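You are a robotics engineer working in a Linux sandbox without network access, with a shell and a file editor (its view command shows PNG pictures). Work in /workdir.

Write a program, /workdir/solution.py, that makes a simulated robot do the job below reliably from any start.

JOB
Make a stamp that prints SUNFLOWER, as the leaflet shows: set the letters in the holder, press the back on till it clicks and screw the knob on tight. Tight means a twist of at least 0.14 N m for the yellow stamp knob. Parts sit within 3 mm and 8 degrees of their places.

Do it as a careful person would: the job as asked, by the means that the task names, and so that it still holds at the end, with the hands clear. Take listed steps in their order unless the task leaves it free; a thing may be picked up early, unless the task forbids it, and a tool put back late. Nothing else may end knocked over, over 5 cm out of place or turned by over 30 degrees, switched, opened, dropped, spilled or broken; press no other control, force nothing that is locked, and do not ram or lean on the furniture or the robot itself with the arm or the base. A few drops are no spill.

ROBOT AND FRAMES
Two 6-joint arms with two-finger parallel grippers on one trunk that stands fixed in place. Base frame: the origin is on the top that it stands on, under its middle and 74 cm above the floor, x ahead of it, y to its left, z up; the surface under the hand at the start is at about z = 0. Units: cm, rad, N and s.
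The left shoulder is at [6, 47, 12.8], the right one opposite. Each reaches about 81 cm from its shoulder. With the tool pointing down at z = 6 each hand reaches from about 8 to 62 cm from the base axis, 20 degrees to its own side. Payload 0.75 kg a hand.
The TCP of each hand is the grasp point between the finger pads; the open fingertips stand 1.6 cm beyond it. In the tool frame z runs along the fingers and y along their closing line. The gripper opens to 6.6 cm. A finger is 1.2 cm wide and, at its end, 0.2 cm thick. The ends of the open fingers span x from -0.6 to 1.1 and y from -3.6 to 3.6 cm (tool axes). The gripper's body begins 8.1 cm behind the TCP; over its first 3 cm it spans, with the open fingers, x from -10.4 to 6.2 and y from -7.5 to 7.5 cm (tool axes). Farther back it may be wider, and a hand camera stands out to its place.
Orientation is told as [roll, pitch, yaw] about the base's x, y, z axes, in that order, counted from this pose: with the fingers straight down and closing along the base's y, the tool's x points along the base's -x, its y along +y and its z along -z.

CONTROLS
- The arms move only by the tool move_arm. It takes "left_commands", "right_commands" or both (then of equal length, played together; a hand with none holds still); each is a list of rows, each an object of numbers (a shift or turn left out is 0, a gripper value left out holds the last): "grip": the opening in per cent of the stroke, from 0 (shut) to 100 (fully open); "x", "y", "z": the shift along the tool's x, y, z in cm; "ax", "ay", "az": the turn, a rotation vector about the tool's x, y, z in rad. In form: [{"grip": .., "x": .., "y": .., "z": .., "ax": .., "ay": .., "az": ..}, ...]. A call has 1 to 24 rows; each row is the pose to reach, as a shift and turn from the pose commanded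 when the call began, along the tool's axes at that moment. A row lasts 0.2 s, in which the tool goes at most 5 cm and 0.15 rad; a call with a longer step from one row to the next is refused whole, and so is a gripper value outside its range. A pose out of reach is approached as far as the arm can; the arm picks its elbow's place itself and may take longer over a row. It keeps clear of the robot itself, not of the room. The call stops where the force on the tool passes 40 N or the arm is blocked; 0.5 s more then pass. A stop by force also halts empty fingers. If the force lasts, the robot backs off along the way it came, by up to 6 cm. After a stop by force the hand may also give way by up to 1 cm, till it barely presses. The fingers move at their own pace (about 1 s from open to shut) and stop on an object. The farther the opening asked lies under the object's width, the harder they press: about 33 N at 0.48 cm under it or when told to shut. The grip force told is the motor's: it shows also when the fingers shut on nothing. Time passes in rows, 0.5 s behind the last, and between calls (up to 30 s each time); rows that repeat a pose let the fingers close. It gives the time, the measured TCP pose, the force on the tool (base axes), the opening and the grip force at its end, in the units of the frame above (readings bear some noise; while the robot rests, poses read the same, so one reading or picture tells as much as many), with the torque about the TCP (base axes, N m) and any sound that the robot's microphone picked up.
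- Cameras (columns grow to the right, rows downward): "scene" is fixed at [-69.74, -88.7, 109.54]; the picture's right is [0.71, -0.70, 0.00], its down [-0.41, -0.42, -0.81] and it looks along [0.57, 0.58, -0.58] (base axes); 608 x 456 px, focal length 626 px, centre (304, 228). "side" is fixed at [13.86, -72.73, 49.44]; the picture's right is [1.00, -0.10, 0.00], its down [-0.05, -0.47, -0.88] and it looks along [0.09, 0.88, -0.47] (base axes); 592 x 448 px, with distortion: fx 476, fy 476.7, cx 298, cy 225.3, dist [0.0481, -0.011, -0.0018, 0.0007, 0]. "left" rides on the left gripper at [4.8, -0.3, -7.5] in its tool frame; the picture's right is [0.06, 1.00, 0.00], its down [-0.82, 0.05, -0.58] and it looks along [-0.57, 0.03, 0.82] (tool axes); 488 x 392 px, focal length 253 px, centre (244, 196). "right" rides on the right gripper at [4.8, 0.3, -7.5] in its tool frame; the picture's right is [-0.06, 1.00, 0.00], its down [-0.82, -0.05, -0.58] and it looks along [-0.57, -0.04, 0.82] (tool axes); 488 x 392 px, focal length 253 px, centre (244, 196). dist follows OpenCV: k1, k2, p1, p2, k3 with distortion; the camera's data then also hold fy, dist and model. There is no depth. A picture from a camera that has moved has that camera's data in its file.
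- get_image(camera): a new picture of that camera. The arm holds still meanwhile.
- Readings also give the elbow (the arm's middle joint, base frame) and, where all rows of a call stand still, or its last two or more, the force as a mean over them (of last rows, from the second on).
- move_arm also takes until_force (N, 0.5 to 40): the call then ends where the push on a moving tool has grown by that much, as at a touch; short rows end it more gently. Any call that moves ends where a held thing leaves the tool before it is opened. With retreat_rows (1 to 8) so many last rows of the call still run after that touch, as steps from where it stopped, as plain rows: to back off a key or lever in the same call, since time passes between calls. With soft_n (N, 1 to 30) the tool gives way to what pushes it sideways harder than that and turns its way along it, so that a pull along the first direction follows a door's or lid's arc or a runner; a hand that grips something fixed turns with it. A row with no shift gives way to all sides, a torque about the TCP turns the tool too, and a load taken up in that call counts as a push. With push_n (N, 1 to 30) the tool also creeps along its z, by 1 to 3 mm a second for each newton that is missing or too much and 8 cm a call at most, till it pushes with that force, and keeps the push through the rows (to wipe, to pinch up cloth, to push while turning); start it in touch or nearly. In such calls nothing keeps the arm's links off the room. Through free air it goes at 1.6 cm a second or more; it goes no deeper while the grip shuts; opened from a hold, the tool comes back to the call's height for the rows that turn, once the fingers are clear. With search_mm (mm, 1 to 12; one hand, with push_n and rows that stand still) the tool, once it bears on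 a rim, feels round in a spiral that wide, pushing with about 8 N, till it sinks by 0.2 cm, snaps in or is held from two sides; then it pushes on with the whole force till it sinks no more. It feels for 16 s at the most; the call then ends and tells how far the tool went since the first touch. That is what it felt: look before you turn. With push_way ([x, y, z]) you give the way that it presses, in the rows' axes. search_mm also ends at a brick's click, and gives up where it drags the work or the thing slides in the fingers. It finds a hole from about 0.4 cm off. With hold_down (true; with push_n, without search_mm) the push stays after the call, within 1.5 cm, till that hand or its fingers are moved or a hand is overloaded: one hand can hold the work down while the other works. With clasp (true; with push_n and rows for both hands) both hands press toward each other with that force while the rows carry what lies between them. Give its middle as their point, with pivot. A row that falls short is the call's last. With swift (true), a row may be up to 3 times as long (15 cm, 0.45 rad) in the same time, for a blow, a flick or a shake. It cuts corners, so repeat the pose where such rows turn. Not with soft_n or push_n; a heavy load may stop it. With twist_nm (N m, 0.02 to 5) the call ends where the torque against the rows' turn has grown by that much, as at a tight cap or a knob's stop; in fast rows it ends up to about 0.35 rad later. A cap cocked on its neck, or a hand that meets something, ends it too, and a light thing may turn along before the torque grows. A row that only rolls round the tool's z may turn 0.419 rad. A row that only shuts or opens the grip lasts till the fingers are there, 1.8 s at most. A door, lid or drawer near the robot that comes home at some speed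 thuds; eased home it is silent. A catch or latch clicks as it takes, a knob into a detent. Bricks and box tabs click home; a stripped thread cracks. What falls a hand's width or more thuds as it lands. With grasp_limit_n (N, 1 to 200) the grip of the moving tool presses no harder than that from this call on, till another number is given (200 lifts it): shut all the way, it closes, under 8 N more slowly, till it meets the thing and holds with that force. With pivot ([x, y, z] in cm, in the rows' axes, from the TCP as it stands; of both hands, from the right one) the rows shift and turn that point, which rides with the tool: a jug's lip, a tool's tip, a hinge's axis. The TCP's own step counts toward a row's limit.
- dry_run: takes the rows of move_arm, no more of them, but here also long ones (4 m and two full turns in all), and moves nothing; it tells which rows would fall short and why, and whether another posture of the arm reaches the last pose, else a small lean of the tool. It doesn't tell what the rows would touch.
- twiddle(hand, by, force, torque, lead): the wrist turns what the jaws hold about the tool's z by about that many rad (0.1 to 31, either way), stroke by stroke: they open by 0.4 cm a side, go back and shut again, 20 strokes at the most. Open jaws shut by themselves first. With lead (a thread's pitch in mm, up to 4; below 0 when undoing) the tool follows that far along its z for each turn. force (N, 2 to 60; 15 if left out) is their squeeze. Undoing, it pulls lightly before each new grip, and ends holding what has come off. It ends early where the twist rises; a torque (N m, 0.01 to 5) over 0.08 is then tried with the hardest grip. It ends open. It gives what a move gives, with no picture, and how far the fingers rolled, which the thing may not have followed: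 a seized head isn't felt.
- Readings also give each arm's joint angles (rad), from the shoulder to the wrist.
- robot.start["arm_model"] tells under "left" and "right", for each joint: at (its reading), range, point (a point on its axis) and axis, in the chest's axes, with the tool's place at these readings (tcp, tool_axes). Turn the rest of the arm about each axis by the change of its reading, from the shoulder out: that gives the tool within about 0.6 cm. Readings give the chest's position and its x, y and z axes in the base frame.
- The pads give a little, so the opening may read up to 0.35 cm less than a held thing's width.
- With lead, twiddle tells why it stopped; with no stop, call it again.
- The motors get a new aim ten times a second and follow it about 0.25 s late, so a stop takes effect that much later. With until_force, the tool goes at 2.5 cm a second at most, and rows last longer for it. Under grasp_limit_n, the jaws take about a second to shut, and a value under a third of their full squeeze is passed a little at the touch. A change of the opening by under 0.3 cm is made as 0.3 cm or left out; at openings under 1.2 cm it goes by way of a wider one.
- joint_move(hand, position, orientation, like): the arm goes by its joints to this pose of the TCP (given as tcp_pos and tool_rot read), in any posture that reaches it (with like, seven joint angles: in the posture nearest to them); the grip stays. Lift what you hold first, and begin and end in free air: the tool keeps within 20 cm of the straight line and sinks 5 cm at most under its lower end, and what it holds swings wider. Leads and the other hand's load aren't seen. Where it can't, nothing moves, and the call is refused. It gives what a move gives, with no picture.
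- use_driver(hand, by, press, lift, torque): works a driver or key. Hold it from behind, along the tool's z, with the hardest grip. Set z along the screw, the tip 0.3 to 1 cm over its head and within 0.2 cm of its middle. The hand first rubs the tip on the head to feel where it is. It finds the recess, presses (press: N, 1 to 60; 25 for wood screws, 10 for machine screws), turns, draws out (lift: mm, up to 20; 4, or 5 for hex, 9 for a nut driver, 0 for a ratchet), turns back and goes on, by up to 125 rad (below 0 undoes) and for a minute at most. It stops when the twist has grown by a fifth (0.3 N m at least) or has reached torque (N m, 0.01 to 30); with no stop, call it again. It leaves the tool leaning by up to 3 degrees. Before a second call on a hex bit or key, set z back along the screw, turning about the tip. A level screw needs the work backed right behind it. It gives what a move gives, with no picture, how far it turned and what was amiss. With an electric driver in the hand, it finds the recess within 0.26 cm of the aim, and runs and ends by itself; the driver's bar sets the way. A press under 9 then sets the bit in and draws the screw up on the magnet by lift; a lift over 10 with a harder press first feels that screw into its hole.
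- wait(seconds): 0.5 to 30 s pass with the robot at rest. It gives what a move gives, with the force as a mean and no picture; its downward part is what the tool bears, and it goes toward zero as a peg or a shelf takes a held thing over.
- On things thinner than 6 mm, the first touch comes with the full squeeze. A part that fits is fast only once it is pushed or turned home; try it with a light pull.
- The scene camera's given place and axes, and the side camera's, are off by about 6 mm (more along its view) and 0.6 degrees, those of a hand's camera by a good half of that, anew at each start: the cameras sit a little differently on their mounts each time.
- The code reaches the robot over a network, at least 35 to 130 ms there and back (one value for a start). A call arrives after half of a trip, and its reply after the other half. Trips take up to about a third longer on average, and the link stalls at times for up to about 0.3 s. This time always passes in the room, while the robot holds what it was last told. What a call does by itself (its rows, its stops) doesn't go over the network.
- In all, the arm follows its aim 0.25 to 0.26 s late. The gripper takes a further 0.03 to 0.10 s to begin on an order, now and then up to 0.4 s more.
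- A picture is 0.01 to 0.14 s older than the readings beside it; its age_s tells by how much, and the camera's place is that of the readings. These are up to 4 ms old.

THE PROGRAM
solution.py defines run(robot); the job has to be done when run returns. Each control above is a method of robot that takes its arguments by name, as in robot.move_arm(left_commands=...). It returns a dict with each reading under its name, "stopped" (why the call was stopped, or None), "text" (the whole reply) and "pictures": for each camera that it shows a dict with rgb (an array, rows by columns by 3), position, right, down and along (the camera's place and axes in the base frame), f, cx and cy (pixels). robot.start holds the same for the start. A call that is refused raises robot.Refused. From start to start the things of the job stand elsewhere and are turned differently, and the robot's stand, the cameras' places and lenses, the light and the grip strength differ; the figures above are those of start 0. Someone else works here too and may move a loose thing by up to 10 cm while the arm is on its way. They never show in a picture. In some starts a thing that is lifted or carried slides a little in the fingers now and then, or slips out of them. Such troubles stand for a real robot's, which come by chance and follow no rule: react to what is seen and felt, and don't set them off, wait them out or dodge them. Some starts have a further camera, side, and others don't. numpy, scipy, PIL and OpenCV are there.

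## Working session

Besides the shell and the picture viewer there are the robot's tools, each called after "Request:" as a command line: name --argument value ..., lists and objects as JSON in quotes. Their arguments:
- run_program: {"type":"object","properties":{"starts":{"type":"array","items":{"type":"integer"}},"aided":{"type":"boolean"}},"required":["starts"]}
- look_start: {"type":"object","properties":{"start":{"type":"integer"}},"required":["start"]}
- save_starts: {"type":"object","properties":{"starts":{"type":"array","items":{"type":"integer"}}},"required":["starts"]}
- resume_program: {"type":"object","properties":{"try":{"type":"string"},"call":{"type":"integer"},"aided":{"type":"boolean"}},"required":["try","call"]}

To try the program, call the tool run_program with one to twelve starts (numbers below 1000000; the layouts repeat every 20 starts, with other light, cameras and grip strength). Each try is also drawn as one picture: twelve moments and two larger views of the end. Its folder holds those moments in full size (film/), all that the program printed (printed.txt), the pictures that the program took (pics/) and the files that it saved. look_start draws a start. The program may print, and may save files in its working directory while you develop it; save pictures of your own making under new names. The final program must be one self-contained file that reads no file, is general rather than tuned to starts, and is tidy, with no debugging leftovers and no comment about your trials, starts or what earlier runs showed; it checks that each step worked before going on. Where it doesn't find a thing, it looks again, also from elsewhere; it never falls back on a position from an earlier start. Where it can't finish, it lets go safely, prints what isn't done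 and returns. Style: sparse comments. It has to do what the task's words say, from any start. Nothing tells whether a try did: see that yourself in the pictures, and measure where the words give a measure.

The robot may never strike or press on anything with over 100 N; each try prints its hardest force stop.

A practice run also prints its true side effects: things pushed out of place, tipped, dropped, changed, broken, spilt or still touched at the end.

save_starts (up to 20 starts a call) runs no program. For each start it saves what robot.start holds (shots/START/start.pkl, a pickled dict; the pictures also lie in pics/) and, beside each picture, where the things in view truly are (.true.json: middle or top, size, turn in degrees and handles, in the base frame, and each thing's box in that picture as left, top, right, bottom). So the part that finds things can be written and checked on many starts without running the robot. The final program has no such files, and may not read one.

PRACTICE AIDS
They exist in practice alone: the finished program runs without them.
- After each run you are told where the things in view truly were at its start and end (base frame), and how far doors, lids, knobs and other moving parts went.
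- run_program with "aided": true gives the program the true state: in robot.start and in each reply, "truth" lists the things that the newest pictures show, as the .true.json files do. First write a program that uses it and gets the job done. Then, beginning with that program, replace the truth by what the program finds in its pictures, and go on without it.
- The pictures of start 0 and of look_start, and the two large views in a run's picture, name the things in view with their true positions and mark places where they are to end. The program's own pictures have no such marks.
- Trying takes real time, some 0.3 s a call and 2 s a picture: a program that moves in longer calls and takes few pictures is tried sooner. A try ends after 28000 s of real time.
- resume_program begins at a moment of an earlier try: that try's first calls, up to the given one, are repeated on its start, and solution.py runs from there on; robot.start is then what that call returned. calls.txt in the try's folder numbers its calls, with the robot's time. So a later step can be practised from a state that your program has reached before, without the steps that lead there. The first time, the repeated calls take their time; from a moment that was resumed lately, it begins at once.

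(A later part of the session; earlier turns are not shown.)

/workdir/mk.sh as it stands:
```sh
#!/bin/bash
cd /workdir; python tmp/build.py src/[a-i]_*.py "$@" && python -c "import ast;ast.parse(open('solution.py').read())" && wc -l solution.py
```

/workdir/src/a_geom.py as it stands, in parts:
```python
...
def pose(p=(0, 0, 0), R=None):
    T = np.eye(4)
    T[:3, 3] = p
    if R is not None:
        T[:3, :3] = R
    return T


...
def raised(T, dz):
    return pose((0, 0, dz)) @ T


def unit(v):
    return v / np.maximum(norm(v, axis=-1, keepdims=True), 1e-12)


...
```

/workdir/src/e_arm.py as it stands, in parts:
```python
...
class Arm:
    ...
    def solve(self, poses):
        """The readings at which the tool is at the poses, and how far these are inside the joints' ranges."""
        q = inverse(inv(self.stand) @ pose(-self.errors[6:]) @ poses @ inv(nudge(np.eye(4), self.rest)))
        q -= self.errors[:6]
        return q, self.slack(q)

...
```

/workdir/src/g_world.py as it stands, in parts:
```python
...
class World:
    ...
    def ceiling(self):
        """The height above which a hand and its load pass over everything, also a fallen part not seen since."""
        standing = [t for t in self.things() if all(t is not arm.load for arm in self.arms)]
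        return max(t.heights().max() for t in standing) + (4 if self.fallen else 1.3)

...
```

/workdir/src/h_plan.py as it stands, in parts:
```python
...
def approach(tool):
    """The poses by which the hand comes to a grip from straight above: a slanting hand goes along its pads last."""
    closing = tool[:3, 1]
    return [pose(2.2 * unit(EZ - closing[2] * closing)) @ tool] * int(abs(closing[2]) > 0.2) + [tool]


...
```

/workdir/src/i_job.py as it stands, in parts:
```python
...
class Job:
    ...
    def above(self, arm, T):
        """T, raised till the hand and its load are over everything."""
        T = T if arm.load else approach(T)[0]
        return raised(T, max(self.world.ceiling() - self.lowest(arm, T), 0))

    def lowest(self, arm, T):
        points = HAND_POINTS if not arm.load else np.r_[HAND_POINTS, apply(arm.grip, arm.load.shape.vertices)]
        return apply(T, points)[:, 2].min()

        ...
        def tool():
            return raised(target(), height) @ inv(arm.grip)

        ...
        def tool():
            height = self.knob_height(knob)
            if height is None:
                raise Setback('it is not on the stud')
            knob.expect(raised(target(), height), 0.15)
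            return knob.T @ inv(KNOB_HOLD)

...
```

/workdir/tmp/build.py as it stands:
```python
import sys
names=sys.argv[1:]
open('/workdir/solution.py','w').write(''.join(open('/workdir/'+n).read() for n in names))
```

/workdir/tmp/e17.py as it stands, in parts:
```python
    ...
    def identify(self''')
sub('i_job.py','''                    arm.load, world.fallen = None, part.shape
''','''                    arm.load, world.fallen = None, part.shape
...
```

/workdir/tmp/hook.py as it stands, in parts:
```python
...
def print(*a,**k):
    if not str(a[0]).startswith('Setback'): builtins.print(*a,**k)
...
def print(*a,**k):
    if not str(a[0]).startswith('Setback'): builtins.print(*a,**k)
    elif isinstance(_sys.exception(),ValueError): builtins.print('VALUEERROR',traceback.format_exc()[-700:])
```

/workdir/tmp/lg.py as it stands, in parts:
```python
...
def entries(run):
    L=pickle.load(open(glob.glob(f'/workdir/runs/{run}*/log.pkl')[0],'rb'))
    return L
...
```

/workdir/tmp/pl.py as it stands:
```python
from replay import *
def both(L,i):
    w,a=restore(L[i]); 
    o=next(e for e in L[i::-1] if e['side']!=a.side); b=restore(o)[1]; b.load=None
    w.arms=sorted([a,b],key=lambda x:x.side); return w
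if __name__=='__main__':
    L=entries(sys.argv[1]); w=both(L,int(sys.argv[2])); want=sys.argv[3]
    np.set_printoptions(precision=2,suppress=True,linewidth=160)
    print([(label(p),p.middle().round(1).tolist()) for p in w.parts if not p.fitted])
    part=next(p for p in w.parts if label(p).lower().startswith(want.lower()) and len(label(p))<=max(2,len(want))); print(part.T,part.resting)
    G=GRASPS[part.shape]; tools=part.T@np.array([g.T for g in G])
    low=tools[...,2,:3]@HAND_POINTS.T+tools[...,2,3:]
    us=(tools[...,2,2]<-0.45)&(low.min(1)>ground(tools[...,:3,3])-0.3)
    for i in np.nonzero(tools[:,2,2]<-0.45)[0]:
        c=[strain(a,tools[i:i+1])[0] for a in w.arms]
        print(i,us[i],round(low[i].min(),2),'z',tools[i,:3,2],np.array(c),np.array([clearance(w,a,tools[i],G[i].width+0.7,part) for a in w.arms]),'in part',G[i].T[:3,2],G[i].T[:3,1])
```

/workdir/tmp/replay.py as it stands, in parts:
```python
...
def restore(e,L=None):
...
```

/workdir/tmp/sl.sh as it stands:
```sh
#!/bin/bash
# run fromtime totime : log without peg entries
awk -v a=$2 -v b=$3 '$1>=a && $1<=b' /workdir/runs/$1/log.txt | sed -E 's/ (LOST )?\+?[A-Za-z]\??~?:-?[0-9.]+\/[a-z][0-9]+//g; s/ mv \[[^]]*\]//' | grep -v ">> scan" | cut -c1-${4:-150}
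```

Request:
run_program --starts '[400,402,404,406,408,410,413,414,415,416,417,419]' --aided true

```text
start 400: the program ran to its end; ended at 333 s after 185 calls; force stops 0; side effects: none; picture: runs/033_start400/film.png
truly, at the start (base frame, cm): letter o peg middle [45.2, 13.8, 3.1], turned 159.0 degrees; letter f peg middle [33.3, 33.3, 3.1], turned -78.0 degrees; letter s peg middle [39.5, -11.0, 3.1], turned -136.0 degrees; letter w peg middle [31.9, -9.4, 3.1], turned 165.0 degrees; letter e peg middle [17.5, 8.4, 2.2], turned -113.0 degrees; letter r peg middle [29.5, 27.0, 3.1], turned 16.0 degrees; letter n peg middle [19.6, 19.5, 2.2], turned -80.0 degrees; letter l peg middle [25.0, -0.5, 3.1], turned -165.0 degrees; letter u peg middle [17.3, -19.6, 2.2], turned 101.0 degrees; stamp back middle [44.5, -2.8, 2.0], turned -91.0 degrees; yellow stamp knob middle [34.3, 6.8, 2.7], turned -151.0 degrees; letter y peg middle [33.5, -18.5, 3.3], turned -90.0 degrees; letter a peg middle [33.5, 24.5, 3.3], turned -90.0 degrees; letter holder middle [29.0, 3.0, 4.1], turned -90.0 degrees; stamp board middle [36.5, 3.0, 1.4], turned -90.0 degrees; letter d peg middle [26.5, 29.0, 3.3], turned -90.0 degrees
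truly, at the end (base frame, cm): letter o peg middle [45.2, 13.8, 3.1], turned 159.0 degrees; letter f peg middle [33.3, 33.3, 3.1], turned -78.0 degrees; letter s peg middle [39.5, -11.0, 3.1], turned -136.0 degrees; letter w peg middle [31.9, -9.4, 3.1], turned 165.0 degrees; letter e peg middle [17.5, 8.4, 2.2], turned -113.0 degrees; letter r peg middle [29.5, 27.0, 3.1], turned 16.0 degrees; letter n peg middle [19.6, 19.5, 2.2], turned -80.0 degrees; letter l peg middle [25.0, -0.5, 3.1], turned -165.0 degrees; letter u peg middle [17.3, -19.6, 2.2], turned 101.0 degrees; stamp back middle [29.0, 3.0, 6.6], turned -90.0 degrees; yellow stamp knob middle [29.0, 3.0, 8.5], turned -27.0 degrees; letter d peg middle [26.5, 29.0, 3.3], turned -90.0 degrees; letter a peg middle [33.5, 24.5, 3.3], turned -90.0 degrees; letter y peg middle [33.5, -18.5, 3.3], turned -90.0 degrees
t333 real616 cpu68 looks37 ['25:it is not where it was seen', '42:there is no room for the fin', '73:DROP back', '175:DROP knob']

start 402: the program ran to its end; ended at 312 s after 187 calls; force stops 0; side effects: none; picture: runs/033_start402/film.png
truly, at the start (base frame, cm): letter o peg middle [35.8, 8.5, 3.1], turned -19.0 degrees; letter f peg middle [36.1, 35.7, 3.1], turned 36.0 degrees; letter s peg middle [36.8, -14.5, 3.1], turned -105.0 degrees; letter w peg middle [32.0, -29.1, 3.1], turned 56.0 degrees; letter e peg middle [30.3, 22.6, 3.1], turned 65.0 degrees; letter r peg middle [18.8, 19.8, 2.2], turned -45.0 degrees; letter n peg middle [30.3, -23.1, 3.1], turned -76.0 degrees; letter l peg middle [25.3, 12.5, 3.1], turned 163.0 degrees; letter u peg middle [23.8, -10.3, 3.1], turned 151.0 degrees; stamp back middle [44.5, -5.4, 2.0], turned 100.0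 degrees; yellow stamp knob middle [46.0, 13.7, 2.7], turned -13.0 degrees; letter y peg middle [33.5, -18.5, 3.3], turned -90.0 degrees; letter holder middle [29.0, 3.0, 4.1], turned -90.0 degrees; letter a peg middle [33.5, 24.5, 3.3], turned -90.0 degrees; stamp board middle [36.5, 3.0, 1.4], turned -90.0 degrees; letter d peg middle [26.5, 29.0, 3.3], turned -90.0 degrees
truly, at the end (base frame, cm): letter o peg middle [35.8, 8.5, 3.1], turned -19.0 degrees; letter f peg middle [36.1, 35.7, 3.1], turned 36.0 degrees; letter s peg middle [36.8, -14.5, 3.1], turned -105.0 degrees; letter w peg middle [32.0, -29.1, 3.1], turned 56.0 degrees; letter e peg middle [30.3, 22.6, 3.1], turned 65.0 degrees; letter r peg middle [18.8, 19.8, 2.2], turned -45.0 degrees; letter n peg middle [30.3, -23.1, 3.1], turned -76.0 degrees; letter l peg middle [25.3, 12.5, 3.1], turned 163.0 degrees; letter u peg middle [23.8, -10.3, 3.1], turned 151.0 degrees; stamp back middle [29.0, 3.0, 6.6], turned 90.0 degrees; yellow stamp knob middle [29.0, 3.0, 8.5], turned 124.0 degrees; letter d peg middle [26.5, 29.0, 3.3], turned -90.0 degrees; letter a peg middle [33.5, 24.5, 3.3], turned -90.0 degrees; letter y peg middle [33.5, -18.5, 3.3], turned -90.0 degrees
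t312 real561 cpu50 looks40 ['46:DROP back', '126:DROP knob', '144:DROP knob']

start 404: the program ran to its end; ended at 396 s after 204 calls; force stops 0; side effects: none; picture: runs/033_start404/film.png
truly, at the start (base frame, cm): letter o peg middle [47.9, -4.7, 3.1], turned 72.0 degrees; letter f peg middle [37.8, 28.3, 3.1], turned 77.0 degrees; letter s peg middle [32.9, 3.0, 3.1], turned -69.0 degrees; letter w peg middle [33.1, -29.4, 3.1], turned 66.0 degrees; letter e peg middle [19.1, 4.0, 2.2], turned 23.0 degrees; letter r peg middle [23.3, 8.5, 3.1], turned 110.0 degrees; letter n peg middle [21.2, -0.4, 3.1], turned -89.0 degrees; letter l peg middle [18.8, -7.5, 2.2], turned 66.0 degrees; letter u peg middle [17.7, -14.1, 2.2], turned -154.0 degrees; stamp back middle [41.7, -1.5, 2.3], turned -82.0 degrees; yellow stamp knob middle [34.4, 7.9, 2.7], turned 180.0 degrees; letter holder middle [29.0, 3.0, 4.1], turned -90.0 degrees; letter y peg middle [33.5, -18.5, 3.3], turned -90.0 degrees; letter a peg middle [33.5, 24.5, 3.3], turned -90.0 degrees; stamp board middle [36.5, 3.0, 1.4], turned -90.0 degrees; letter d peg middle [26.5, 29.0, 3.3], turned -90.0 degrees
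truly, at the end (base frame, cm): letter o peg middle [47.9, -4.7, 3.1], turned 72.0 degrees; letter f peg middle [37.8, 28.3, 3.1], turned 77.0 degrees; letter s peg middle [32.7, -0.5, 1.7], turned -86.0 degrees; letter w peg middle [33.1, -29.4, 3.1], turned 66.0 degrees; letter e peg middle [19.1, 4.0, 2.2], turned 23.0 degrees; letter r peg middle [23.3, 8.5, 3.1], turned 110.0 degrees; letter n peg middle [21.2, -0.4, 3.1], turned -89.0 degrees; letter l peg middle [18.8, -7.5, 2.2], turned 66.0 degrees; letter u peg middle [17.7, -14.1, 2.2], turned -154.0 degrees; stamp back middle [29.0, 3.0, 6.6], turned -90.0 degrees; yellow stamp knob middle [29.0, 3.0, 8.5], turned -28.0 degrees; letter d peg middle [26.5, 29.0, 3.3], turned -90.0 degrees; letter a peg middle [33.5, 24.5, 3.3], turned -90.0 degrees; letter y peg middle [33.5, -18.5, 3.3], turned -90.0 degrees
t396 real715 cpu88 looks49 ['44:DROP back', '105:DROP knob']

start 406: the program ran to its end; ended at 305 s after 184 calls; force stops 0; side effects: none; picture: runs/033_start406/film.png
truly, at the start (base frame, cm): letter o peg middle [47.4, -11.9, 3.1], turned 98.0 degrees; letter f peg middle [33.6, 23.0, 3.1], turned 113.0 degrees; letter s peg middle [38.1, -15.9, 3.1], turned -154.0 degrees; letter w peg middle [36.1, -38.8, 3.1], turned -96.0 degrees; letter e peg middle [19.6, 2.7, 2.2], turned -70.0 degrees; letter r peg middle [22.3, -10.1, 3.1], turned 24.0 degrees; letter n peg middle [28.3, -36.4, 3.1], turned -144.0 degrees; letter l peg middle [17.0, -0.9, 2.2], turned -165.0 degrees; letter u peg middle [19.7, -16.5, 2.2], turned 174.0 degrees; stamp back middle [36.5, -0.4, 2.0], turned 89.0 degrees; yellow stamp knob middle [45.9, -19.6, 2.7], turned -64.0 degrees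; letter y peg middle [33.5, -28.5, 3.3], turned -90.0 degrees; letter d peg middle [26.5, 19.0, 3.3], turned -90.0 degrees; letter a peg middle [33.5, 14.5, 3.3], turned -90.0 degrees; letter holder middle [29.0, -7.0, 4.1], turned -90.0 degrees; stamp board middle [36.5, -7.0, 1.4], turned -90.0 degrees
truly, at the end (base frame, cm): letter o peg middle [47.4, -11.9, 3.1], turned 98.0 degrees; letter f peg middle [33.6, 23.0, 3.1], turned 113.0 degrees; letter s peg middle [38.1, -15.9, 3.1], turned -154.0 degrees; letter w peg middle [36.1, -38.8, 3.1], turned -96.0 degrees; letter e peg middle [19.6, 2.7, 2.2], turned -70.0 degrees; letter r peg middle [22.3, -10.1, 3.1], turned 24.0 degrees; letter n peg middle [28.3, -36.4, 3.1], turned -144.0 degrees; letter l peg middle [17.0, -0.9, 2.2], turned -165.0 degrees; letter u peg middle [19.7, -16.5, 2.2], turned 174.0 degrees; stamp back middle [29.0, -7.0, 6.6], turned 90.0 degrees; yellow stamp knob middle [29.0, -7.0, 8.5], turned -93.0 degrees; letter y peg middle [33.5, -28.5, 3.3], turned -90.0 degrees; letter d peg middle [26.5, 19.0, 3.3], turned -90.0 degrees; letter a peg middle [33.5, 14.5, 3.3], turned -90.0 degrees
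t305 real532 cpu45 looks38 ['28:stopped in row 7 (right hand', '48:DROP back', '102:DROP knob', '130:DROP knob']

start 408: the program ran to its end; ended at 446 s after 256 calls; force stops 0; side effects: none; picture: runs/033_start408/film.png
truly, at the start (base frame, cm): letter o peg middle [32.4, 25.8, 3.1], turned 19.0 degrees; letter f peg middle [33.5, 48.3, 3.1], turned -52.0 degrees; letter s peg middle [34.1, 5.9, 3.1], turned 8.0 degrees; letter w peg middle [36.0, -15.7, 3.1], turned 6.0 degrees; letter e peg middle [20.9, 28.8, 3.1], turned -18.0 degrees; letter r peg middle [16.8, 32.9, 2.2], turned 137.0 degrees; letter n peg middle [17.3, -2.8, 2.2], turned 165.0 degrees; letter l peg middle [15.5, 18.1, 0.8], turned -150.0 degrees; letter u peg middle [21.0, 3.8, 3.1], turned -113.0 degrees; stamp back middle [45.6, 21.7, 2.0], turned 64.0 degrees; yellow stamp knob middle [45.3, -3.8, 2.7], turned -145.0 degrees; letter a peg middle [33.5, 34.5, 3.3], turned -90.0 degrees; letter d peg middle [26.5, 39.0, 3.3], turned -90.0 degrees; letter holder middle [29.0, 13.0, 4.1], turned -90.0 degrees; stamp board middle [36.5, 13.0, 1.4], turned -90.0 degrees; letter y peg middle [33.5, -8.5, 3.3], turned -90.0 degrees
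truly, at the end (base frame, cm): letter o peg middle [32.4, 25.8, 3.1], turned 19.0 degrees; letter f peg middle [33.5, 48.3, 3.1], turned -52.0 degrees; letter s peg middle [35.1, 3.2, 1.7], turned 27.0 degrees; letter w peg middle [36.0, -15.7, 3.1], turned 6.0 degrees; letter e peg middle [20.9, 28.8, 3.1], turned -18.0 degrees; letter r peg middle [16.8, 32.9, 2.2], turned 137.0 degrees; letter n peg middle [17.3, -2.8, 2.2], turned 165.0 degrees; letter l peg middle [15.5, 18.1, 0.8], turned -150.0 degrees; letter u peg middle [21.0, 3.8, 3.1], turned -113.0 degrees; stamp back middle [29.0, 13.0, 6.6], turned -90.0 degrees; yellow stamp knob middle [29.0, 13.0, 8.5], turned 69.0 degrees; letter d peg middle [26.5, 39.0, 3.3], turned -90.0 degrees; letter a peg middle [33.5, 34.5, 3.3], turned -90.0 degrees; letter holder middle [29.0, 13.0, 4.1], turned -90.0 degrees
t446 real742 cpu74 looks58 ['32:DROP back', '72:DROP back', '194:DROP knob', '222:DROP knob']

start 410: the program ran to its end; ended at 457 s after 214 calls; force stops 0; side effects: none; picture: runs/033_start410/film.png
truly, at the start (base frame, cm): letter o peg middle [34.1, 17.0, 3.1], turned -132.0 degrees; letter f peg middle [34.1, 38.9, 3.1], turned 93.0 degrees; letter s peg middle [43.8, -8.1, 3.1], turned 152.0 degrees; letter w peg middle [33.7, -24.3, 3.1], turned 113.0 degrees; letter e peg middle [22.4, -0.3, 3.1], turned -90.0 degrees; letter r peg middle [17.4, 9.7, 2.2], turned -18.0 degrees; letter n peg middle [25.4, 0.3, 3.1], turned -165.0 degrees; letter l peg middle [26.9, -21.2, 3.1], turned 73.0 degrees; letter u peg middle [19.2, -3.5, 2.2], turned 118.0 degrees; stamp back middle [45.8, 21.9, 2.0], turned 104.0 degrees; yellow stamp knob middle [37.3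, 1.5, 2.7], turned -77.0 degrees; letter y peg middle [33.5, -13.5, 3.3], turned -90.0 degrees; letter holder middle [29.0, 8.0, 4.1], turned -90.0 degrees; stamp board middle [36.5, 8.0, 1.4], turned -90.0 degrees; letter a peg middle [33.5, 29.5, 3.3], turned -90.0 degrees; letter d peg middle [26.5, 34.0, 3.3], turned -90.0 degrees
truly, at the end (base frame, cm): letter o peg middle [36.8, 17.8, 1.7], turned 177.0 degrees; letter f peg middle [34.1, 38.9, 3.1], turned 93.0 degrees; letter s peg middle [43.8, -8.1, 3.1], turned 152.0 degrees; letter w peg middle [33.7, -24.3, 3.1], turned 113.0 degrees; letter e peg middle [22.4, -0.3, 3.1], turned -90.0 degrees; letter r peg middle [17.4, 9.7, 2.2], turned -18.0 degrees; letter n peg middle [25.4, 0.3, 3.1], turned -165.0 degrees; letter l peg middle [26.9, -21.2, 3.1], turned 73.0 degrees; letter u peg middle [19.2, -3.5, 2.2], turned 118.0 degrees; stamp back middle [29.0, 8.0, 6.6], turned -90.0 degrees; yellow stamp knob middle [29.0, 8.0, 8.5], turned -2.0 degrees; letter d peg middle [26.5, 34.0, 3.3], turned -90.0 degrees; letter a peg middle [33.5, 29.5, 3.3], turned -90.0 degrees; letter y peg middle [33.5, -13.5, 3.3], turned -90.0 degrees
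t457 real790 cpu123 looks53 ['35:DROP back', '107:DROP back', '229:DROP knob']

start 413: the program ran to its end; ended at 374 s after 201 calls; force stops 0; side effects: none; picture: runs/033_start413/film.png
truly, at the start (base frame, cm): letter o peg middle [38.1, -2.6, 3.1], turned 26.0 degrees; letter f peg middle [30.3, 30.5, 3.1], turned -21.0 degrees; letter s peg middle [34.9, -22.1, 3.1], turned 33.0 degrees; letter w peg middle [30.6, -31.6, 3.1], turned 95.0 degrees; letter e peg middle [12.7, 17.1, 2.2], turned -58.0 degrees; letter r peg middle [20.0, 4.3, 3.1], turned 15.0 degrees; letter n peg middle [17.2, -19.8, 3.1], turned -15.0 degrees; letter l peg middle [13.3, 3.4, 2.2], turned 82.0 degrees; letter u peg middle [20.1, -5.2, 3.1], turned -137.0 degrees; stamp back middle [35.0, 14.2, 2.5], turned 95.0 degrees; yellow stamp knob middle [28.5, 0.7, 2.7], turned 178.0 degrees; letter y peg middle [28.5, -23.5, 3.3], turned -90.0 degrees; letter a peg middle [28.5, 19.5, 3.3], turned -90.0 degrees; letter holder middle [24.0, -2.0, 4.1], turned -90.0 degrees; stamp board middle [31.5, -2.0, 1.4], turned -90.0 degrees; stamp leaflet middle [58.6, -1.2, 13.3], turned -91.0 degrees
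truly, at the end (base frame, cm): letter o peg middle [38.1, -2.6, 3.1], turned 26.0 degrees; letter f peg middle [30.3, 30.5, 3.1], turned -22.0 degrees; letter s peg middle [34.9, -22.1, 3.1], turned 33.0 degrees; letter w peg middle [30.6, -31.6, 3.1], turned 95.0 degrees; letter e peg middle [12.7, 17.1, 2.2], turned -58.0 degrees; letter r peg middle [20.0, 4.3, 3.1], turned 15.0 degrees; letter n peg middle [17.2, -19.8, 3.1], turned -16.0 degrees; letter l peg middle [13.3, 3.4, 2.2], turned 82.0 degrees; letter u peg middle [20.1, -5.2, 3.1], turned -138.0 degrees; stamp back middle [24.0, -2.0, 6.6], turned 90.0 degrees; yellow stamp knob middle [24.0, -2.0, 8.5], turned 136.0 degrees; letter y peg middle [28.5, -23.5, 3.3], turned -90.0 degrees; letter d peg middle [21.5, 24.0, 3.3], turned -90.0 degrees; letter a peg middle [28.5, 19.5, 3.3], turned -90.0 degrees
t374 real664 cpu70 looks48 ['37:DROP back', '72:DROP back', '159:DROP knob']

start 414: the program ran to its end; ended at 373 s after 191 calls; force stops 0; side effects: none; picture: runs/033_start414/film.png
truly, at the start (base frame, cm): letter o peg middle [38.1, -3.5, 3.1], turned 6.0 degrees; letter f peg middle [34.4, 32.2, 3.1], turned 135.0 degrees; letter s peg middle [44.7, -3.0, 3.1], turned -11.0 degrees; letter w peg middle [36.6, -28.4, 3.1], turned 82.0 degrees; letter e peg middle [26.2, 16.0, 3.1], turned -170.0 degrees; letter r peg middle [23.1, -3.1, 3.1], turned -115.0 degrees; letter n peg middle [17.1, 9.6, 0.8], turned -128.0 degrees; letter l peg middle [18.2, -3.6, 2.2], turned -163.0 degrees; letter u peg middle [14.7, 4.1, 0.8], turned -124.0 degrees; stamp back middle [43.4, 9.8, 2.0], turned 40.0 degrees; yellow stamp knob middle [36.0, -14.1, 2.7], turned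 -137.0 degrees; letter y peg middle [33.5, -18.5, 3.3], turned -90.0 degrees; letter a peg middle [33.5, 24.5, 3.3], turned -90.0 degrees; letter holder middle [29.0, 3.0, 4.1], turned -90.0 degrees; letter d peg middle [26.5, 29.0, 3.3], turned -90.0 degrees; stamp board middle [36.5, 3.0, 1.4], turned -90.0 degrees
truly, at the end (base frame, cm): letter o peg middle [35.0, -2.8, 1.7], turned -33.0 degrees; letter f peg middle [34.4, 32.2, 3.1], turned 135.0 degrees; letter s peg middle [44.7, -3.0, 3.1], turned -11.0 degrees; letter w peg middle [36.6, -28.4, 3.1], turned 82.0 degrees; letter e peg middle [23.2, 15.0, 1.7], turned 73.0 degrees; letter r peg middle [22.7, -4.8, 1.7], turned -98.0 degrees; letter n peg middle [17.1, 9.6, 0.8], turned -105.0 degrees; letter l peg middle [18.2, -3.6, 2.2], turned -163.0 degrees; letter u peg middle [14.7, 4.1, 0.8], turned -124.0 degrees; stamp back middle [29.0, 3.0, 6.6], turned -90.0 degrees; yellow stamp knob middle [29.0, 3.0, 8.5], turned -112.0 degrees; letter d peg middle [26.5, 29.0, 3.3], turned -90.0 degrees; letter a peg middle [33.5, 24.5, 3.3], turned -90.0 degrees; letter y peg middle [33.5, -18.5, 3.3], turned -90.0 degrees
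t373 real643 cpu72 looks43 ['33:DROP back', '169:DROP knob']

start 415: the program ran to its end; ended at 505 s after 255 calls; force stops 0; side effects: none; picture: runs/033_start415/film.png
truly, at the start (base frame, cm): letter o peg middle [35.1, 14.5, 3.1], turned 70.0 degrees; letter f peg middle [32.4, 23.6, 3.1], turned -11.0 degrees; letter s peg middle [39.7, -19.2, 3.1], turned -28.0 degrees; letter w peg middle [30.5, -37.0, 3.1], turned 9.0 degrees; letter e peg middle [21.4, -14.3, 3.1], turned 88.0 degrees; letter r peg middle [12.1, 3.0, 2.2], turned -170.0 degrees; letter n peg middle [18.4, -7.5, 3.1], turned -129.0 degrees; letter l peg middle [12.6, -21.9, 2.2], turned 21.0 degrees; letter u peg middle [17.8, -1.9, 3.1], turned 22.0 degrees; stamp back middle [34.4, -6.1, 2.7], turned -88.0 degrees; yellow stamp knob middle [40.5, -5.9, 2.7], turned 24.0 degrees; letter y peg middle [28.5, -23.5, 3.3], turned -90.0 degrees; letter a peg middle [28.5, 19.5, 3.3], turned -90.0 degrees; letter holder middle [24.0, -2.0, 4.1], turned -90.0 degrees; letter d peg middle [21.5, 24.0, 3.3], turned -90.0 degrees; stamp board middle [31.5, -2.0, 1.4], turned -90.0 degrees
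truly, at the end (base frame, cm): letter o peg middle [35.1, 14.5, 3.1], turned 70.0 degrees; letter f peg middle [32.4, 23.6, 3.1], turned -11.0 degrees; letter s peg middle [39.7, -19.2, 3.1], turned -28.0 degrees; letter w peg middle [30.5, -37.0, 3.1], turned 9.0 degrees; letter e peg middle [21.4, -14.3, 3.1], turned 88.0 degrees; letter r peg middle [12.1, 3.0, 2.2], turned -170.0 degrees; letter n peg middle [18.4, -7.5, 3.1], turned -129.0 degrees; letter l peg middle [12.6, -21.9, 2.2], turned 21.0 degrees; letter u peg middle [17.8, -1.9, 3.1], turned 22.0 degrees; stamp back middle [24.0, -2.0, 6.6], turned -90.0 degrees; yellow stamp knob middle [24.0, -2.0, 8.5], turned -148.0 degrees; letter y peg middle [28.5, -23.5, 3.3], turned -90.0 degrees; letter d peg middle [21.5, 24.0, 3.3], turned -90.0 degrees; letter a peg middle [28.5, 19.5, 3.3], turned -90.0 degrees
t505 real865 cpu114 looks57 ['57:DROP back', '98:stopped in row 8 (right hand', '208:DROP knob']

start 416: the program ran to its end; ended at 245 s after 163 calls; force stops 0; side effects: stamp knob is still touched; picture: runs/033_start416/film.png
truly, at the start (base frame, cm): letter o peg middle [44.4, -0.5, 3.1], turned -107.0 degrees; letter f peg middle [34.8, 36.4, 3.1], turned -98.0 degrees; letter s peg middle [43.8, -18.5, 3.1], turned -2.0 degrees; letter w peg middle [36.9, -30.0, 3.1], turned 21.0 degrees; letter e peg middle [29.5, 27.5, 3.1], turned -115.0 degrees; letter r peg middle [24.2, 2.1, 3.1], turned -70.0 degrees; letter n peg middle [24.3, -7.4, 3.1], turned 168.0 degrees; letter l peg middle [26.6, -11.1, 3.1], turned -106.0 degrees; letter u peg middle [18.7, -20.7, 2.2], turned 19.0 degrees; stamp back middle [37.1, -3.4, 2.0], turned -72.0 degrees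; yellow stamp knob middle [46.0, 4.5, 2.7], turned 49.0 degrees; letter holder middle [29.0, 3.0, 4.1], turned -90.0 degrees; stamp board middle [36.5, 3.0, 1.4], turned -90.0 degrees; letter a peg middle [33.5, 24.5, 3.3], turned -90.0 degrees; letter y peg middle [33.5, -18.5, 3.3], turned -90.0 degrees; letter d peg middle [26.5, 29.0, 3.3], turned -90.0 degrees
truly, at the end (base frame, cm): letter o peg middle [44.4, -0.5, 3.1], turned -107.0 degrees; letter f peg middle [34.8, 36.4, 3.1], turned -98.0 degrees; letter s peg middle [43.8, -18.5, 3.1], turned -2.0 degrees; letter w peg middle [36.9, -30.0, 3.1], turned 21.0 degrees; letter e peg middle [29.5, 27.5, 3.1], turned -115.0 degrees; letter r peg middle [24.2, 2.1, 3.1], turned -70.0 degrees; letter n peg middle [24.3, -7.4, 3.1], turned 168.0 degrees; letter l peg middle [26.6, -11.1, 3.1], turned -106.0 degrees; letter u peg middle [18.7, -20.7, 2.2], turned 19.0 degrees; stamp back middle [29.0, 3.0, 6.6], turned -90.0 degrees; yellow stamp knob middle [44.1, 6.3, 3.3], turned 89.0 degrees; stamp board middle [36.5, 3.0, 1.4], turned -90.0 degrees; letter holder middle [29.0, 3.0, 4.1], turned -90.0 degrees; stamp leaflet middle [63.3, 3.0, 13.3], turned -90.0 degrees; letter a peg middle [33.5, 24.5, 3.3], turned -90.0 degrees; letter y peg middle [33.5, -18.5, 3.3], turned -90.0 degrees
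Not done: the knob is not tight; the steps after that were left out.
Not done: the hands could not be drawn back.
t244 real504 cpu78 looks48 ['53:DROP back', '92:stopped in row 8 (left hand)', '115:DROP back', '138:stopped in row 8 (left hand)', '206:DROP knob', '228:a pose is out of reach', '228:a pose is out of reach', '230:a pose is out of reach', '231:a pose is out of reach', '232:a pose is out of reach', '233:a pose is out of reach', '234:a pose is out of reach']

start 417: the program ran to its end; ended at 456 s after 248 calls; force stops 0; side effects: none; picture: runs/033_start417/film.png
truly, at the start (base frame, cm): letter o peg middle [44.0, 30.2, 3.1], turned 60.0 degrees; letter f peg middle [36.4, 35.9, 3.1], turned -16.0 degrees; letter s peg middle [48.7, 17.1, 3.1], turned -81.0 degrees; letter w peg middle [36.6, -17.9, 3.1], turned -147.0 degrees; letter e peg middle [25.2, 15.7, 3.1], turned -164.0 degrees; letter r peg middle [22.6, 36.5, 3.1], turned -19.0 degrees; letter n peg middle [17.5, 10.6, 2.2], turned -83.0 degrees; letter l peg middle [27.5, 0.2, 2.4], turned -90.0 degrees; letter u peg middle [18.6, 6.7, 2.2], turned 49.0 degrees; stamp back middle [39.5, 17.0, 2.8], turned -90.0 degrees; yellow stamp knob middle [34.4, 7.8, 2.7], turned -76.0 degrees; letter a peg middle [33.5, 34.5, 3.3], turned -90.0 degrees; letter d peg middle [26.5, 39.0, 3.3], turned -90.0 degrees; letter holder middle [29.0, 13.0, 4.1], turned -90.0 degrees; stamp board middle [36.5, 13.0, 1.4], turned -90.0 degrees; letter y peg middle [33.5, -8.5, 3.3], turned -90.0 degrees
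truly, at the end (base frame, cm): letter o peg middle [44.0, 30.2, 3.1], turned 60.0 degrees; letter f peg middle [36.4, 35.9, 3.1], turned -16.0 degrees; letter s peg middle [48.7, 17.1, 3.1], turned -81.0 degrees; letter w peg middle [36.6, -17.9, 3.1], turned -147.0 degrees; letter e peg middle [25.2, 15.7, 3.1], turned -164.0 degrees; letter r peg middle [22.6, 36.5, 3.1], turned -19.0 degrees; letter n peg middle [17.5, 10.6, 2.2], turned -83.0 degrees; letter l peg middle [27.5, 0.1, 2.4], turned -90.0 degrees; letter u peg middle [18.6, 6.7, 2.2], turned 49.0 degrees; stamp back middle [29.0, 13.0, 6.6], turned -90.0 degrees; yellow stamp knob middle [29.0, 13.0, 8.5], turned 89.0 degrees; letter d peg middle [26.5, 39.0, 3.3], turned -90.0 degrees; letter a peg middle [33.5, 34.5, 3.3], turned -90.0 degrees; letter holder middle [29.0, 13.0, 4.1], turned -90.0 degrees; stamp board middle [36.5, 13.0, 1.4], turned -90.0 degrees
t456 real776 cpu79 looks56 ['32:stopped in row 8 (left hand)', '70:DROP back', '150:DROP knob', '190:DROP knob']

start 419: the program ran to its end; ended at 466 s after 262 calls; force stops 0; side effects: none; picture: runs/033_start419/film.png
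truly, at the start (base frame, cm): letter o peg middle [36.5, -2.5, 3.1], turned 53.0 degrees; letter f peg middle [38.5, 41.3, 3.1], turned -121.0 degrees; letter s peg middle [33.4, 21.3, 3.1], turned -8.0 degrees; letter w peg middle [33.3, -21.6, 3.1], turned -60.0 degrees; letter e peg middle [23.1, 25.0, 3.1], turned -136.0 degrees; letter r peg middle [22.7, 19.1, 3.1], turned -156.0 degrees; letter n peg middle [16.7, -7.5, 2.2], turned 81.0 degrees; letter l peg middle [21.9, -5.6, 3.1], turned -90.0 degrees; letter u peg middle [27.9, -18.6, 3.1], turned 80.0 degrees; stamp back middle [43.6, 15.1, 2.0], turned -95.0 degrees; yellow stamp knob middle [44.9, -2.0, 2.7], turned -163.0 degrees; letter y peg middle [33.5, -8.5, 3.3], turned -90.0 degrees; letter a peg middle [33.5, 34.5, 3.3], turned -90.0 degrees; letter holder middle [29.0, 13.0, 4.1], turned -90.0 degrees; stamp board middle [36.5, 13.0, 1.4], turned -90.0 degrees; letter d peg middle [26.5, 39.0, 3.3], turned -90.0 degrees
truly, at the end (base frame, cm): letter o peg middle [36.5, -2.5, 3.1], turned 53.0 degrees; letter f peg middle [38.5, 41.3, 3.1], turned -121.0 degrees; letter s peg middle [33.4, 21.3, 3.1], turned -8.0 degrees; letter w peg middle [33.3, -21.6, 3.1], turned -60.0 degrees; letter e peg middle [23.1, 25.0, 3.1], turned -136.0 degrees; letter r peg middle [24.6, 18.4, 1.7], turned -103.0 degrees; letter n peg middle [16.7, -7.5, 2.2], turned 81.0 degrees; letter l peg middle [21.9, -5.6, 3.1], turned -90.0 degrees; letter u peg middle [27.9, -18.6, 3.1], turned 80.0 degrees; stamp back middle [29.0, 13.0, 6.6], turned -90.0 degrees; yellow stamp knob middle [29.0, 13.0, 8.5], turned -79.0 degrees; letter d peg middle [26.5, 39.0, 3.3], turned -90.0 degrees; letter a peg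 middle [33.5, 34.5, 3.3], turned -90.0 degrees; letter holder middle [29.0, 13.0, 4.1], turned -90.0 degrees
t466 real803 cpu93 looks59 ['28:DROP back', '64:DROP back', '201:DROP knob']
```

```bash
cd /workdir; bash tmp/sl.sh 033_start416 200 232 200; grep -nE "^1(3[5-9]|4[0-3]) " runs/033_start416/texts.txt | cut -c1-220; python - <<'E'
import sys; sys.path.insert(0,'/workdir/tmp')
from pl import *
np.set_printoptions(precision=2,suppress=True,linewidth=200)
L=entries('033_start416')
for i in (-16,-15,-1):
    w,a=restore(L[i]); print(len(L)+i,a.side,a.q,a.tool()[:3,3],a.tool()[:3,2],w.ceiling())
T=a.tool()
for h in range(0,12,1): print(h,*a.solve(raised(T,h)[None]))
E
```

```text
 201.3 c118 look 29 l 0.4s 0.92/326 h0 knob*:0.76/1
 201.3 c118    picked 3.02 [0.6, 0.0, -0.2, 5.5, 4.4, -1.6]
 201.3 c118 >> put_down
 203.8 c120 look 30 l 0.4s 0.91/393 h0 knob*:0.77/1
 206.3 c121 DROP knob [5.08, 4.03, 5.44]
 206.3 c121 SETBACK DROP knob ['line', 'follow', 'order', 'order']
 213.4 c127 look 31 l 0.8s 0.85/536 h73 +knob:0.00/1
 213.4 c127 >> screw_knob
 213.4 c127 >> start_knob
 213.4 c127 PLAN knob [7.42, 3.44, 2.38] up0.38 left pitch 7.96 cost 0.0 ('stop', [5.7, 30.2, 0.9], np.float64(1.0)) 3.0s
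 221.0 c130 look 32 l 0.6s 0.91/417 h0 knob:0.90/1
 224.4 c132 look 33 l 0.5s 0.85/271 h0 knob:0.78/1
 227.7 c135 SETBACK a pose is out of reach ['pick', 'rise', 'line', 'joints']
 228.4 c137 look 34 l 0.4s 0.87/272 h0 knob*:0.76/2
 228.4 c137 SETBACK a pose is out of reach ['recover', 'rise', 'line', 'joints']
 229.7 c139 look 35 l 0.3s 0.87/274 h0 knob*:0.85/1
 229.7 c139 SETBACK a pose is out of reach ['recover', 'rise', 'line', 'joints']
 230.9 c141 look 36 l 0.4s 0.88/271 h0 knob*:0.94/1
 230.9 c141 SETBACK a pose is out of reach ['recover', 'rise', 'line', 'joints']
135:135 move_arm left {'left_commands': 1, 'grasp_limit_n': 200} [44.78, 6.25, 3.37] [-1.8, 1.8, -2.3] [-0.09, 0.0, 0.01] 3.01 time: 227.7
136:136 move_arm left {'left_commands': 1, 'grasp_limit_n': 200} [44.79, 6.24, 3.41] [-1.6, 1.6, -1.3] [-0.06, -0.02, -0.01] 3.01 time: 228.4
137:137 get_image  {'camera': 'left'} taken
138:138 move_arm left {'left_commands': 1, 'grasp_limit_n': 200} [44.8, 6.23, 3.45] [-1.3, 1.2, -1.9] [-0.05, -0.07, -0.01] 3.01 time: 229.7
139:139 get_image  {'camera': 'left'} taken
140:140 move_arm left {'left_commands': 1, 'grasp_limit_n': 200} [44.81, 6.22, 3.5] [2.3, -1.1, -1.0] [-0.01, 0.0, 0.02] 3.01 time: 230.9
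141:141 get_image  {'camera': 'left'} taken
142:142 move_arm left {'left_commands': 1, 'grasp_limit_n': 200} [44.82, 6.22, 3.56] [2.0, -2.1, -1.4] [-0.03, 0.02, -0.04] 3.01 time: 232.1
143:143 get_image  {'camera': 'left'} taken
32 left [-0.79  0.97  0.44 -0.08  1.81 -0.89] [ 8.04  3.59 10.49] [-0.14 -0.02 -0.99] 8.919021857126445
33 left [-0.78  0.93  0.74 -0.07  1.54 -0.85] [8.18 3.56 3.47] [-0.13 -0.02 -0.99] 8.919021857126445
47 left [-0.79  0.93  0.71 -0.07  1.56 -0.87] [8.32 3.37 4.24] [-0.12 -0.03 -0.99] 8.919021857126445
0 [[-0.79  0.93  0.71 -0.07  1.56 -0.87]] [0.29]
1 [[-0.79  0.93  0.68 -0.07  1.59 -0.87]] [0.28]
2 [[-0.79  0.93  0.65 -0.07  1.62 -0.88]] [0.25]
3 [[-0.79  0.93  0.62 -0.07  1.65 -0.88]] [0.22]
4 [[-0.79  0.93  0.57 -0.07  1.69 -0.88]] [0.17]
5 [[-0.79  0.94  0.52 -0.07  1.73 -0.89]] [0.12]
6 [[-0.79  0.96  0.45 -0.08  1.78 -0.89]] [0.05]
7 [[-0.79  1.    0.35 -0.08  1.85 -0.9 ]] [-0.05]
8 [[-0.79  1.05  0.21 -0.08  1.94 -0.91]] [-0.19]
9 [[-0.79  1.03  0.21 -0.08  1.95 -0.91]] [-0.19]
10 [[-0.79  1.02  0.21 -0.08  1.97 -0.92]] [-0.19]
11 [[-0.79  1.    0.21 -0.08  1.98 -0.92]] [-0.19]
```

```bash
cd /workdir; cat > tmp/e.py <<'E'
import sys; sys.path.insert(0,'tmp'); from sub import sub
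sub('i_job.py','''        """T, raised till the hand and its load are over everything."""
        T = T if arm.load else approach(T)[0]
        return raised(T, max(self.world.ceiling() - self.lowest(arm, T), 0))
''','''        """T, raised till the hand and its load are over everything, and drawn in if the arm cannot reach there."""
        T = T if arm.load else approach(T)[0]
        T = raised(T, max(self.world.ceiling() - self.lowest(arm, T), 0))
        inward = unit((arm.stand - T)[:3, 3] * (1, 1, 0))
        drawn = np.array([pose(shift * inward) @ T for shift in np.arange(0, 3, 0.1)])
        return drawn[np.argmax(arm.solve(drawn)[1] > 0)]
''')
E
python tmp/e.py; python - <<'E'
import sys; sys.path.insert(0,'/workdir/tmp')
from pl import *
np.set_printoptions(precision=2,suppress=True,linewidth=200)
L=entries('033_start416')
w,a=restore(L[34]); j=Job.__new__(Job); j.world=w
T=j.above(a,a.tool()); print(a.tool()[:3,3],T[:3,3],a.solve(T[None]))
E
for s in 400 402 404 406 408 410 413 414 415 417 419; do echo == $s $(grep -E "SETBACK|PLAN" runs/033_start$s/log.txt | sed -E "s/ c[0-9]+ SETBACK//; s/ c[0-9]+ PLAN (.)[a-z]+ \[.*\] (up[-.0-9]+) [a-z]+ pitch ([-0-9]+).*(final|stop).*/ P\1 \2 \3 \4/; s/\[.*//; s/\.[0-9]//" | cut -c1-30 | tr '\n' '|'); done
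```

```text
[8.21 3.47 3.78] [ 7.93  3.76 11.77] (array([[-0.78,  0.96,  0.41, -0.08,  1.84, -0.9 ]]), array([0.01]))
== 400 18 Pb up1.00 -14 final| 24 it is not where it was se| 24 Pb up1.00 -30 stop| 41 there is no room for the | 41 Pb up1.00 -29 stop| 72 DROP back | 90 Pb up1.00 -15 final| 140 Pk up1.00 -0 final| 175 DROP knob |
== 402 16 Pb up1.00 -15 final| 45 DROP back | 64 Pb up1.00 -0 final| 110 Pk up1.00 -0 final| 125 DROP knob | 132 Pk up1.00 -0 final| 143 DROP knob | 149 Pk up1.00 -0 final|
== 404 18 Pb up0.96 -28 stop| 44 DROP back | 51 Pb up1.00 -0 final| 86 Pk up1.00 -0 final| 105 DROP knob | 148 Pk up-0.04 0 stop| 185 Pk up0.00 -51 stop| 218 Pk up1.00 -0 final|
== 406 13 Pb up1.00 -0 final| 27 stopped in row 7 (right h| 34 Pb up1.00 -0 final| 48 DROP back | 54 Pb up1.00 -0 final| 89 Pk up1.00 -0 final| 102 DROP knob | 108 Pk up1.00 0 final| 129 DROP knob | 135 Pk up1.00 0 final|
== 408 12 Pb up1.00 0 final| 31 DROP back | 39 Pb up1.00 0 final| 71 DROP back | 96 Pb up1.00 0 final| 139 Pk up1.00 -15 stop| 175 Pk up1.00 0 final| 193 DROP knob | 202 Pk up1.00 -0 final| 221 DROP knob | 232 Pk up0.37 15 stop| 266 Pk up1.00 0 final|
== 410 15 Pb up1.00 0 final| 35 DROP back | 70 Pb up-0.79 -30 stop| 107 DROP back | 112 Pb up0.05 -15 stop| 161 Pb up1.00 0 final| 209 Pk up0.37 7 stop| 229 DROP knob | 235 Pk up0.38 7 stop| 285 Pk up1.00 -0 final|
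== 413 15 Pb up1.00 -18 final| 36 DROP back | 44 Pb up1.00 -15 final| 71 DROP back | 94 Pb up1.00 0 final| 130 Pk up1.00 -0 final| 159 DROP knob | 165 Pk up1.00 -30 stop| 212 Pk up1.00 -0 final|
== 414 15 Pb up1.00 -0 final| 32 DROP back | 39 Pb up0.68 -18 stop| 94 Pb up1.00 -0 final| 140 Pk up1.00 -15 stop| 169 DROP knob | 174 Pk up1.00 -15 stop| 208 Pk up1.00 0 final|
== 415 16 Pb up1.00 -4 final| 57 DROP back | 81 Pb up1.00 0 final| 97 stopped in row 8 (right h| 104 Pb up1.00 -0 final| 186 Pk up-0.04 -12 stop| 208 DROP knob | 222 Pk up-0.04 -12 stop| 259 Pk up-0.00 38 stop| 300 Pk up1.00 0 final|
== 417 16 Pb up1.00 -15 final| 32 stopped in row 8 (left ha| 38 Pb up1.00 -14 final| 70 DROP back | 96 Pb up1.00 0 final| 133 Pk up1.00 0 final| 150 DROP knob | 156 Pk up0.37 11 stop| 189 DROP knob | 203 Pk up-0.04 0 stop| 242 Pk up-0.00 38 stop| 276 Pk up1.00 -0 final|
== 419 15 Pb up1.00 -0 final| 28 DROP back | 35 Pb up0.99 -0 final| 63 DROP back | 87 Pb up0.83 -9 stop| 130 Pb up1.00 0 final| 173 Pk up1.00 -15 stop| 200 DROP knob | 207 Pk up-0.10 -9 stop| 254 Pk up0.00 38 stop| 287 Pk up1.00 0 final|
```

```bash
cd /workdir; cp -r src old/src_e21; ./mk.sh tmp/hook.py tmp/drop.py
```

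```text
2236 solution.py
```

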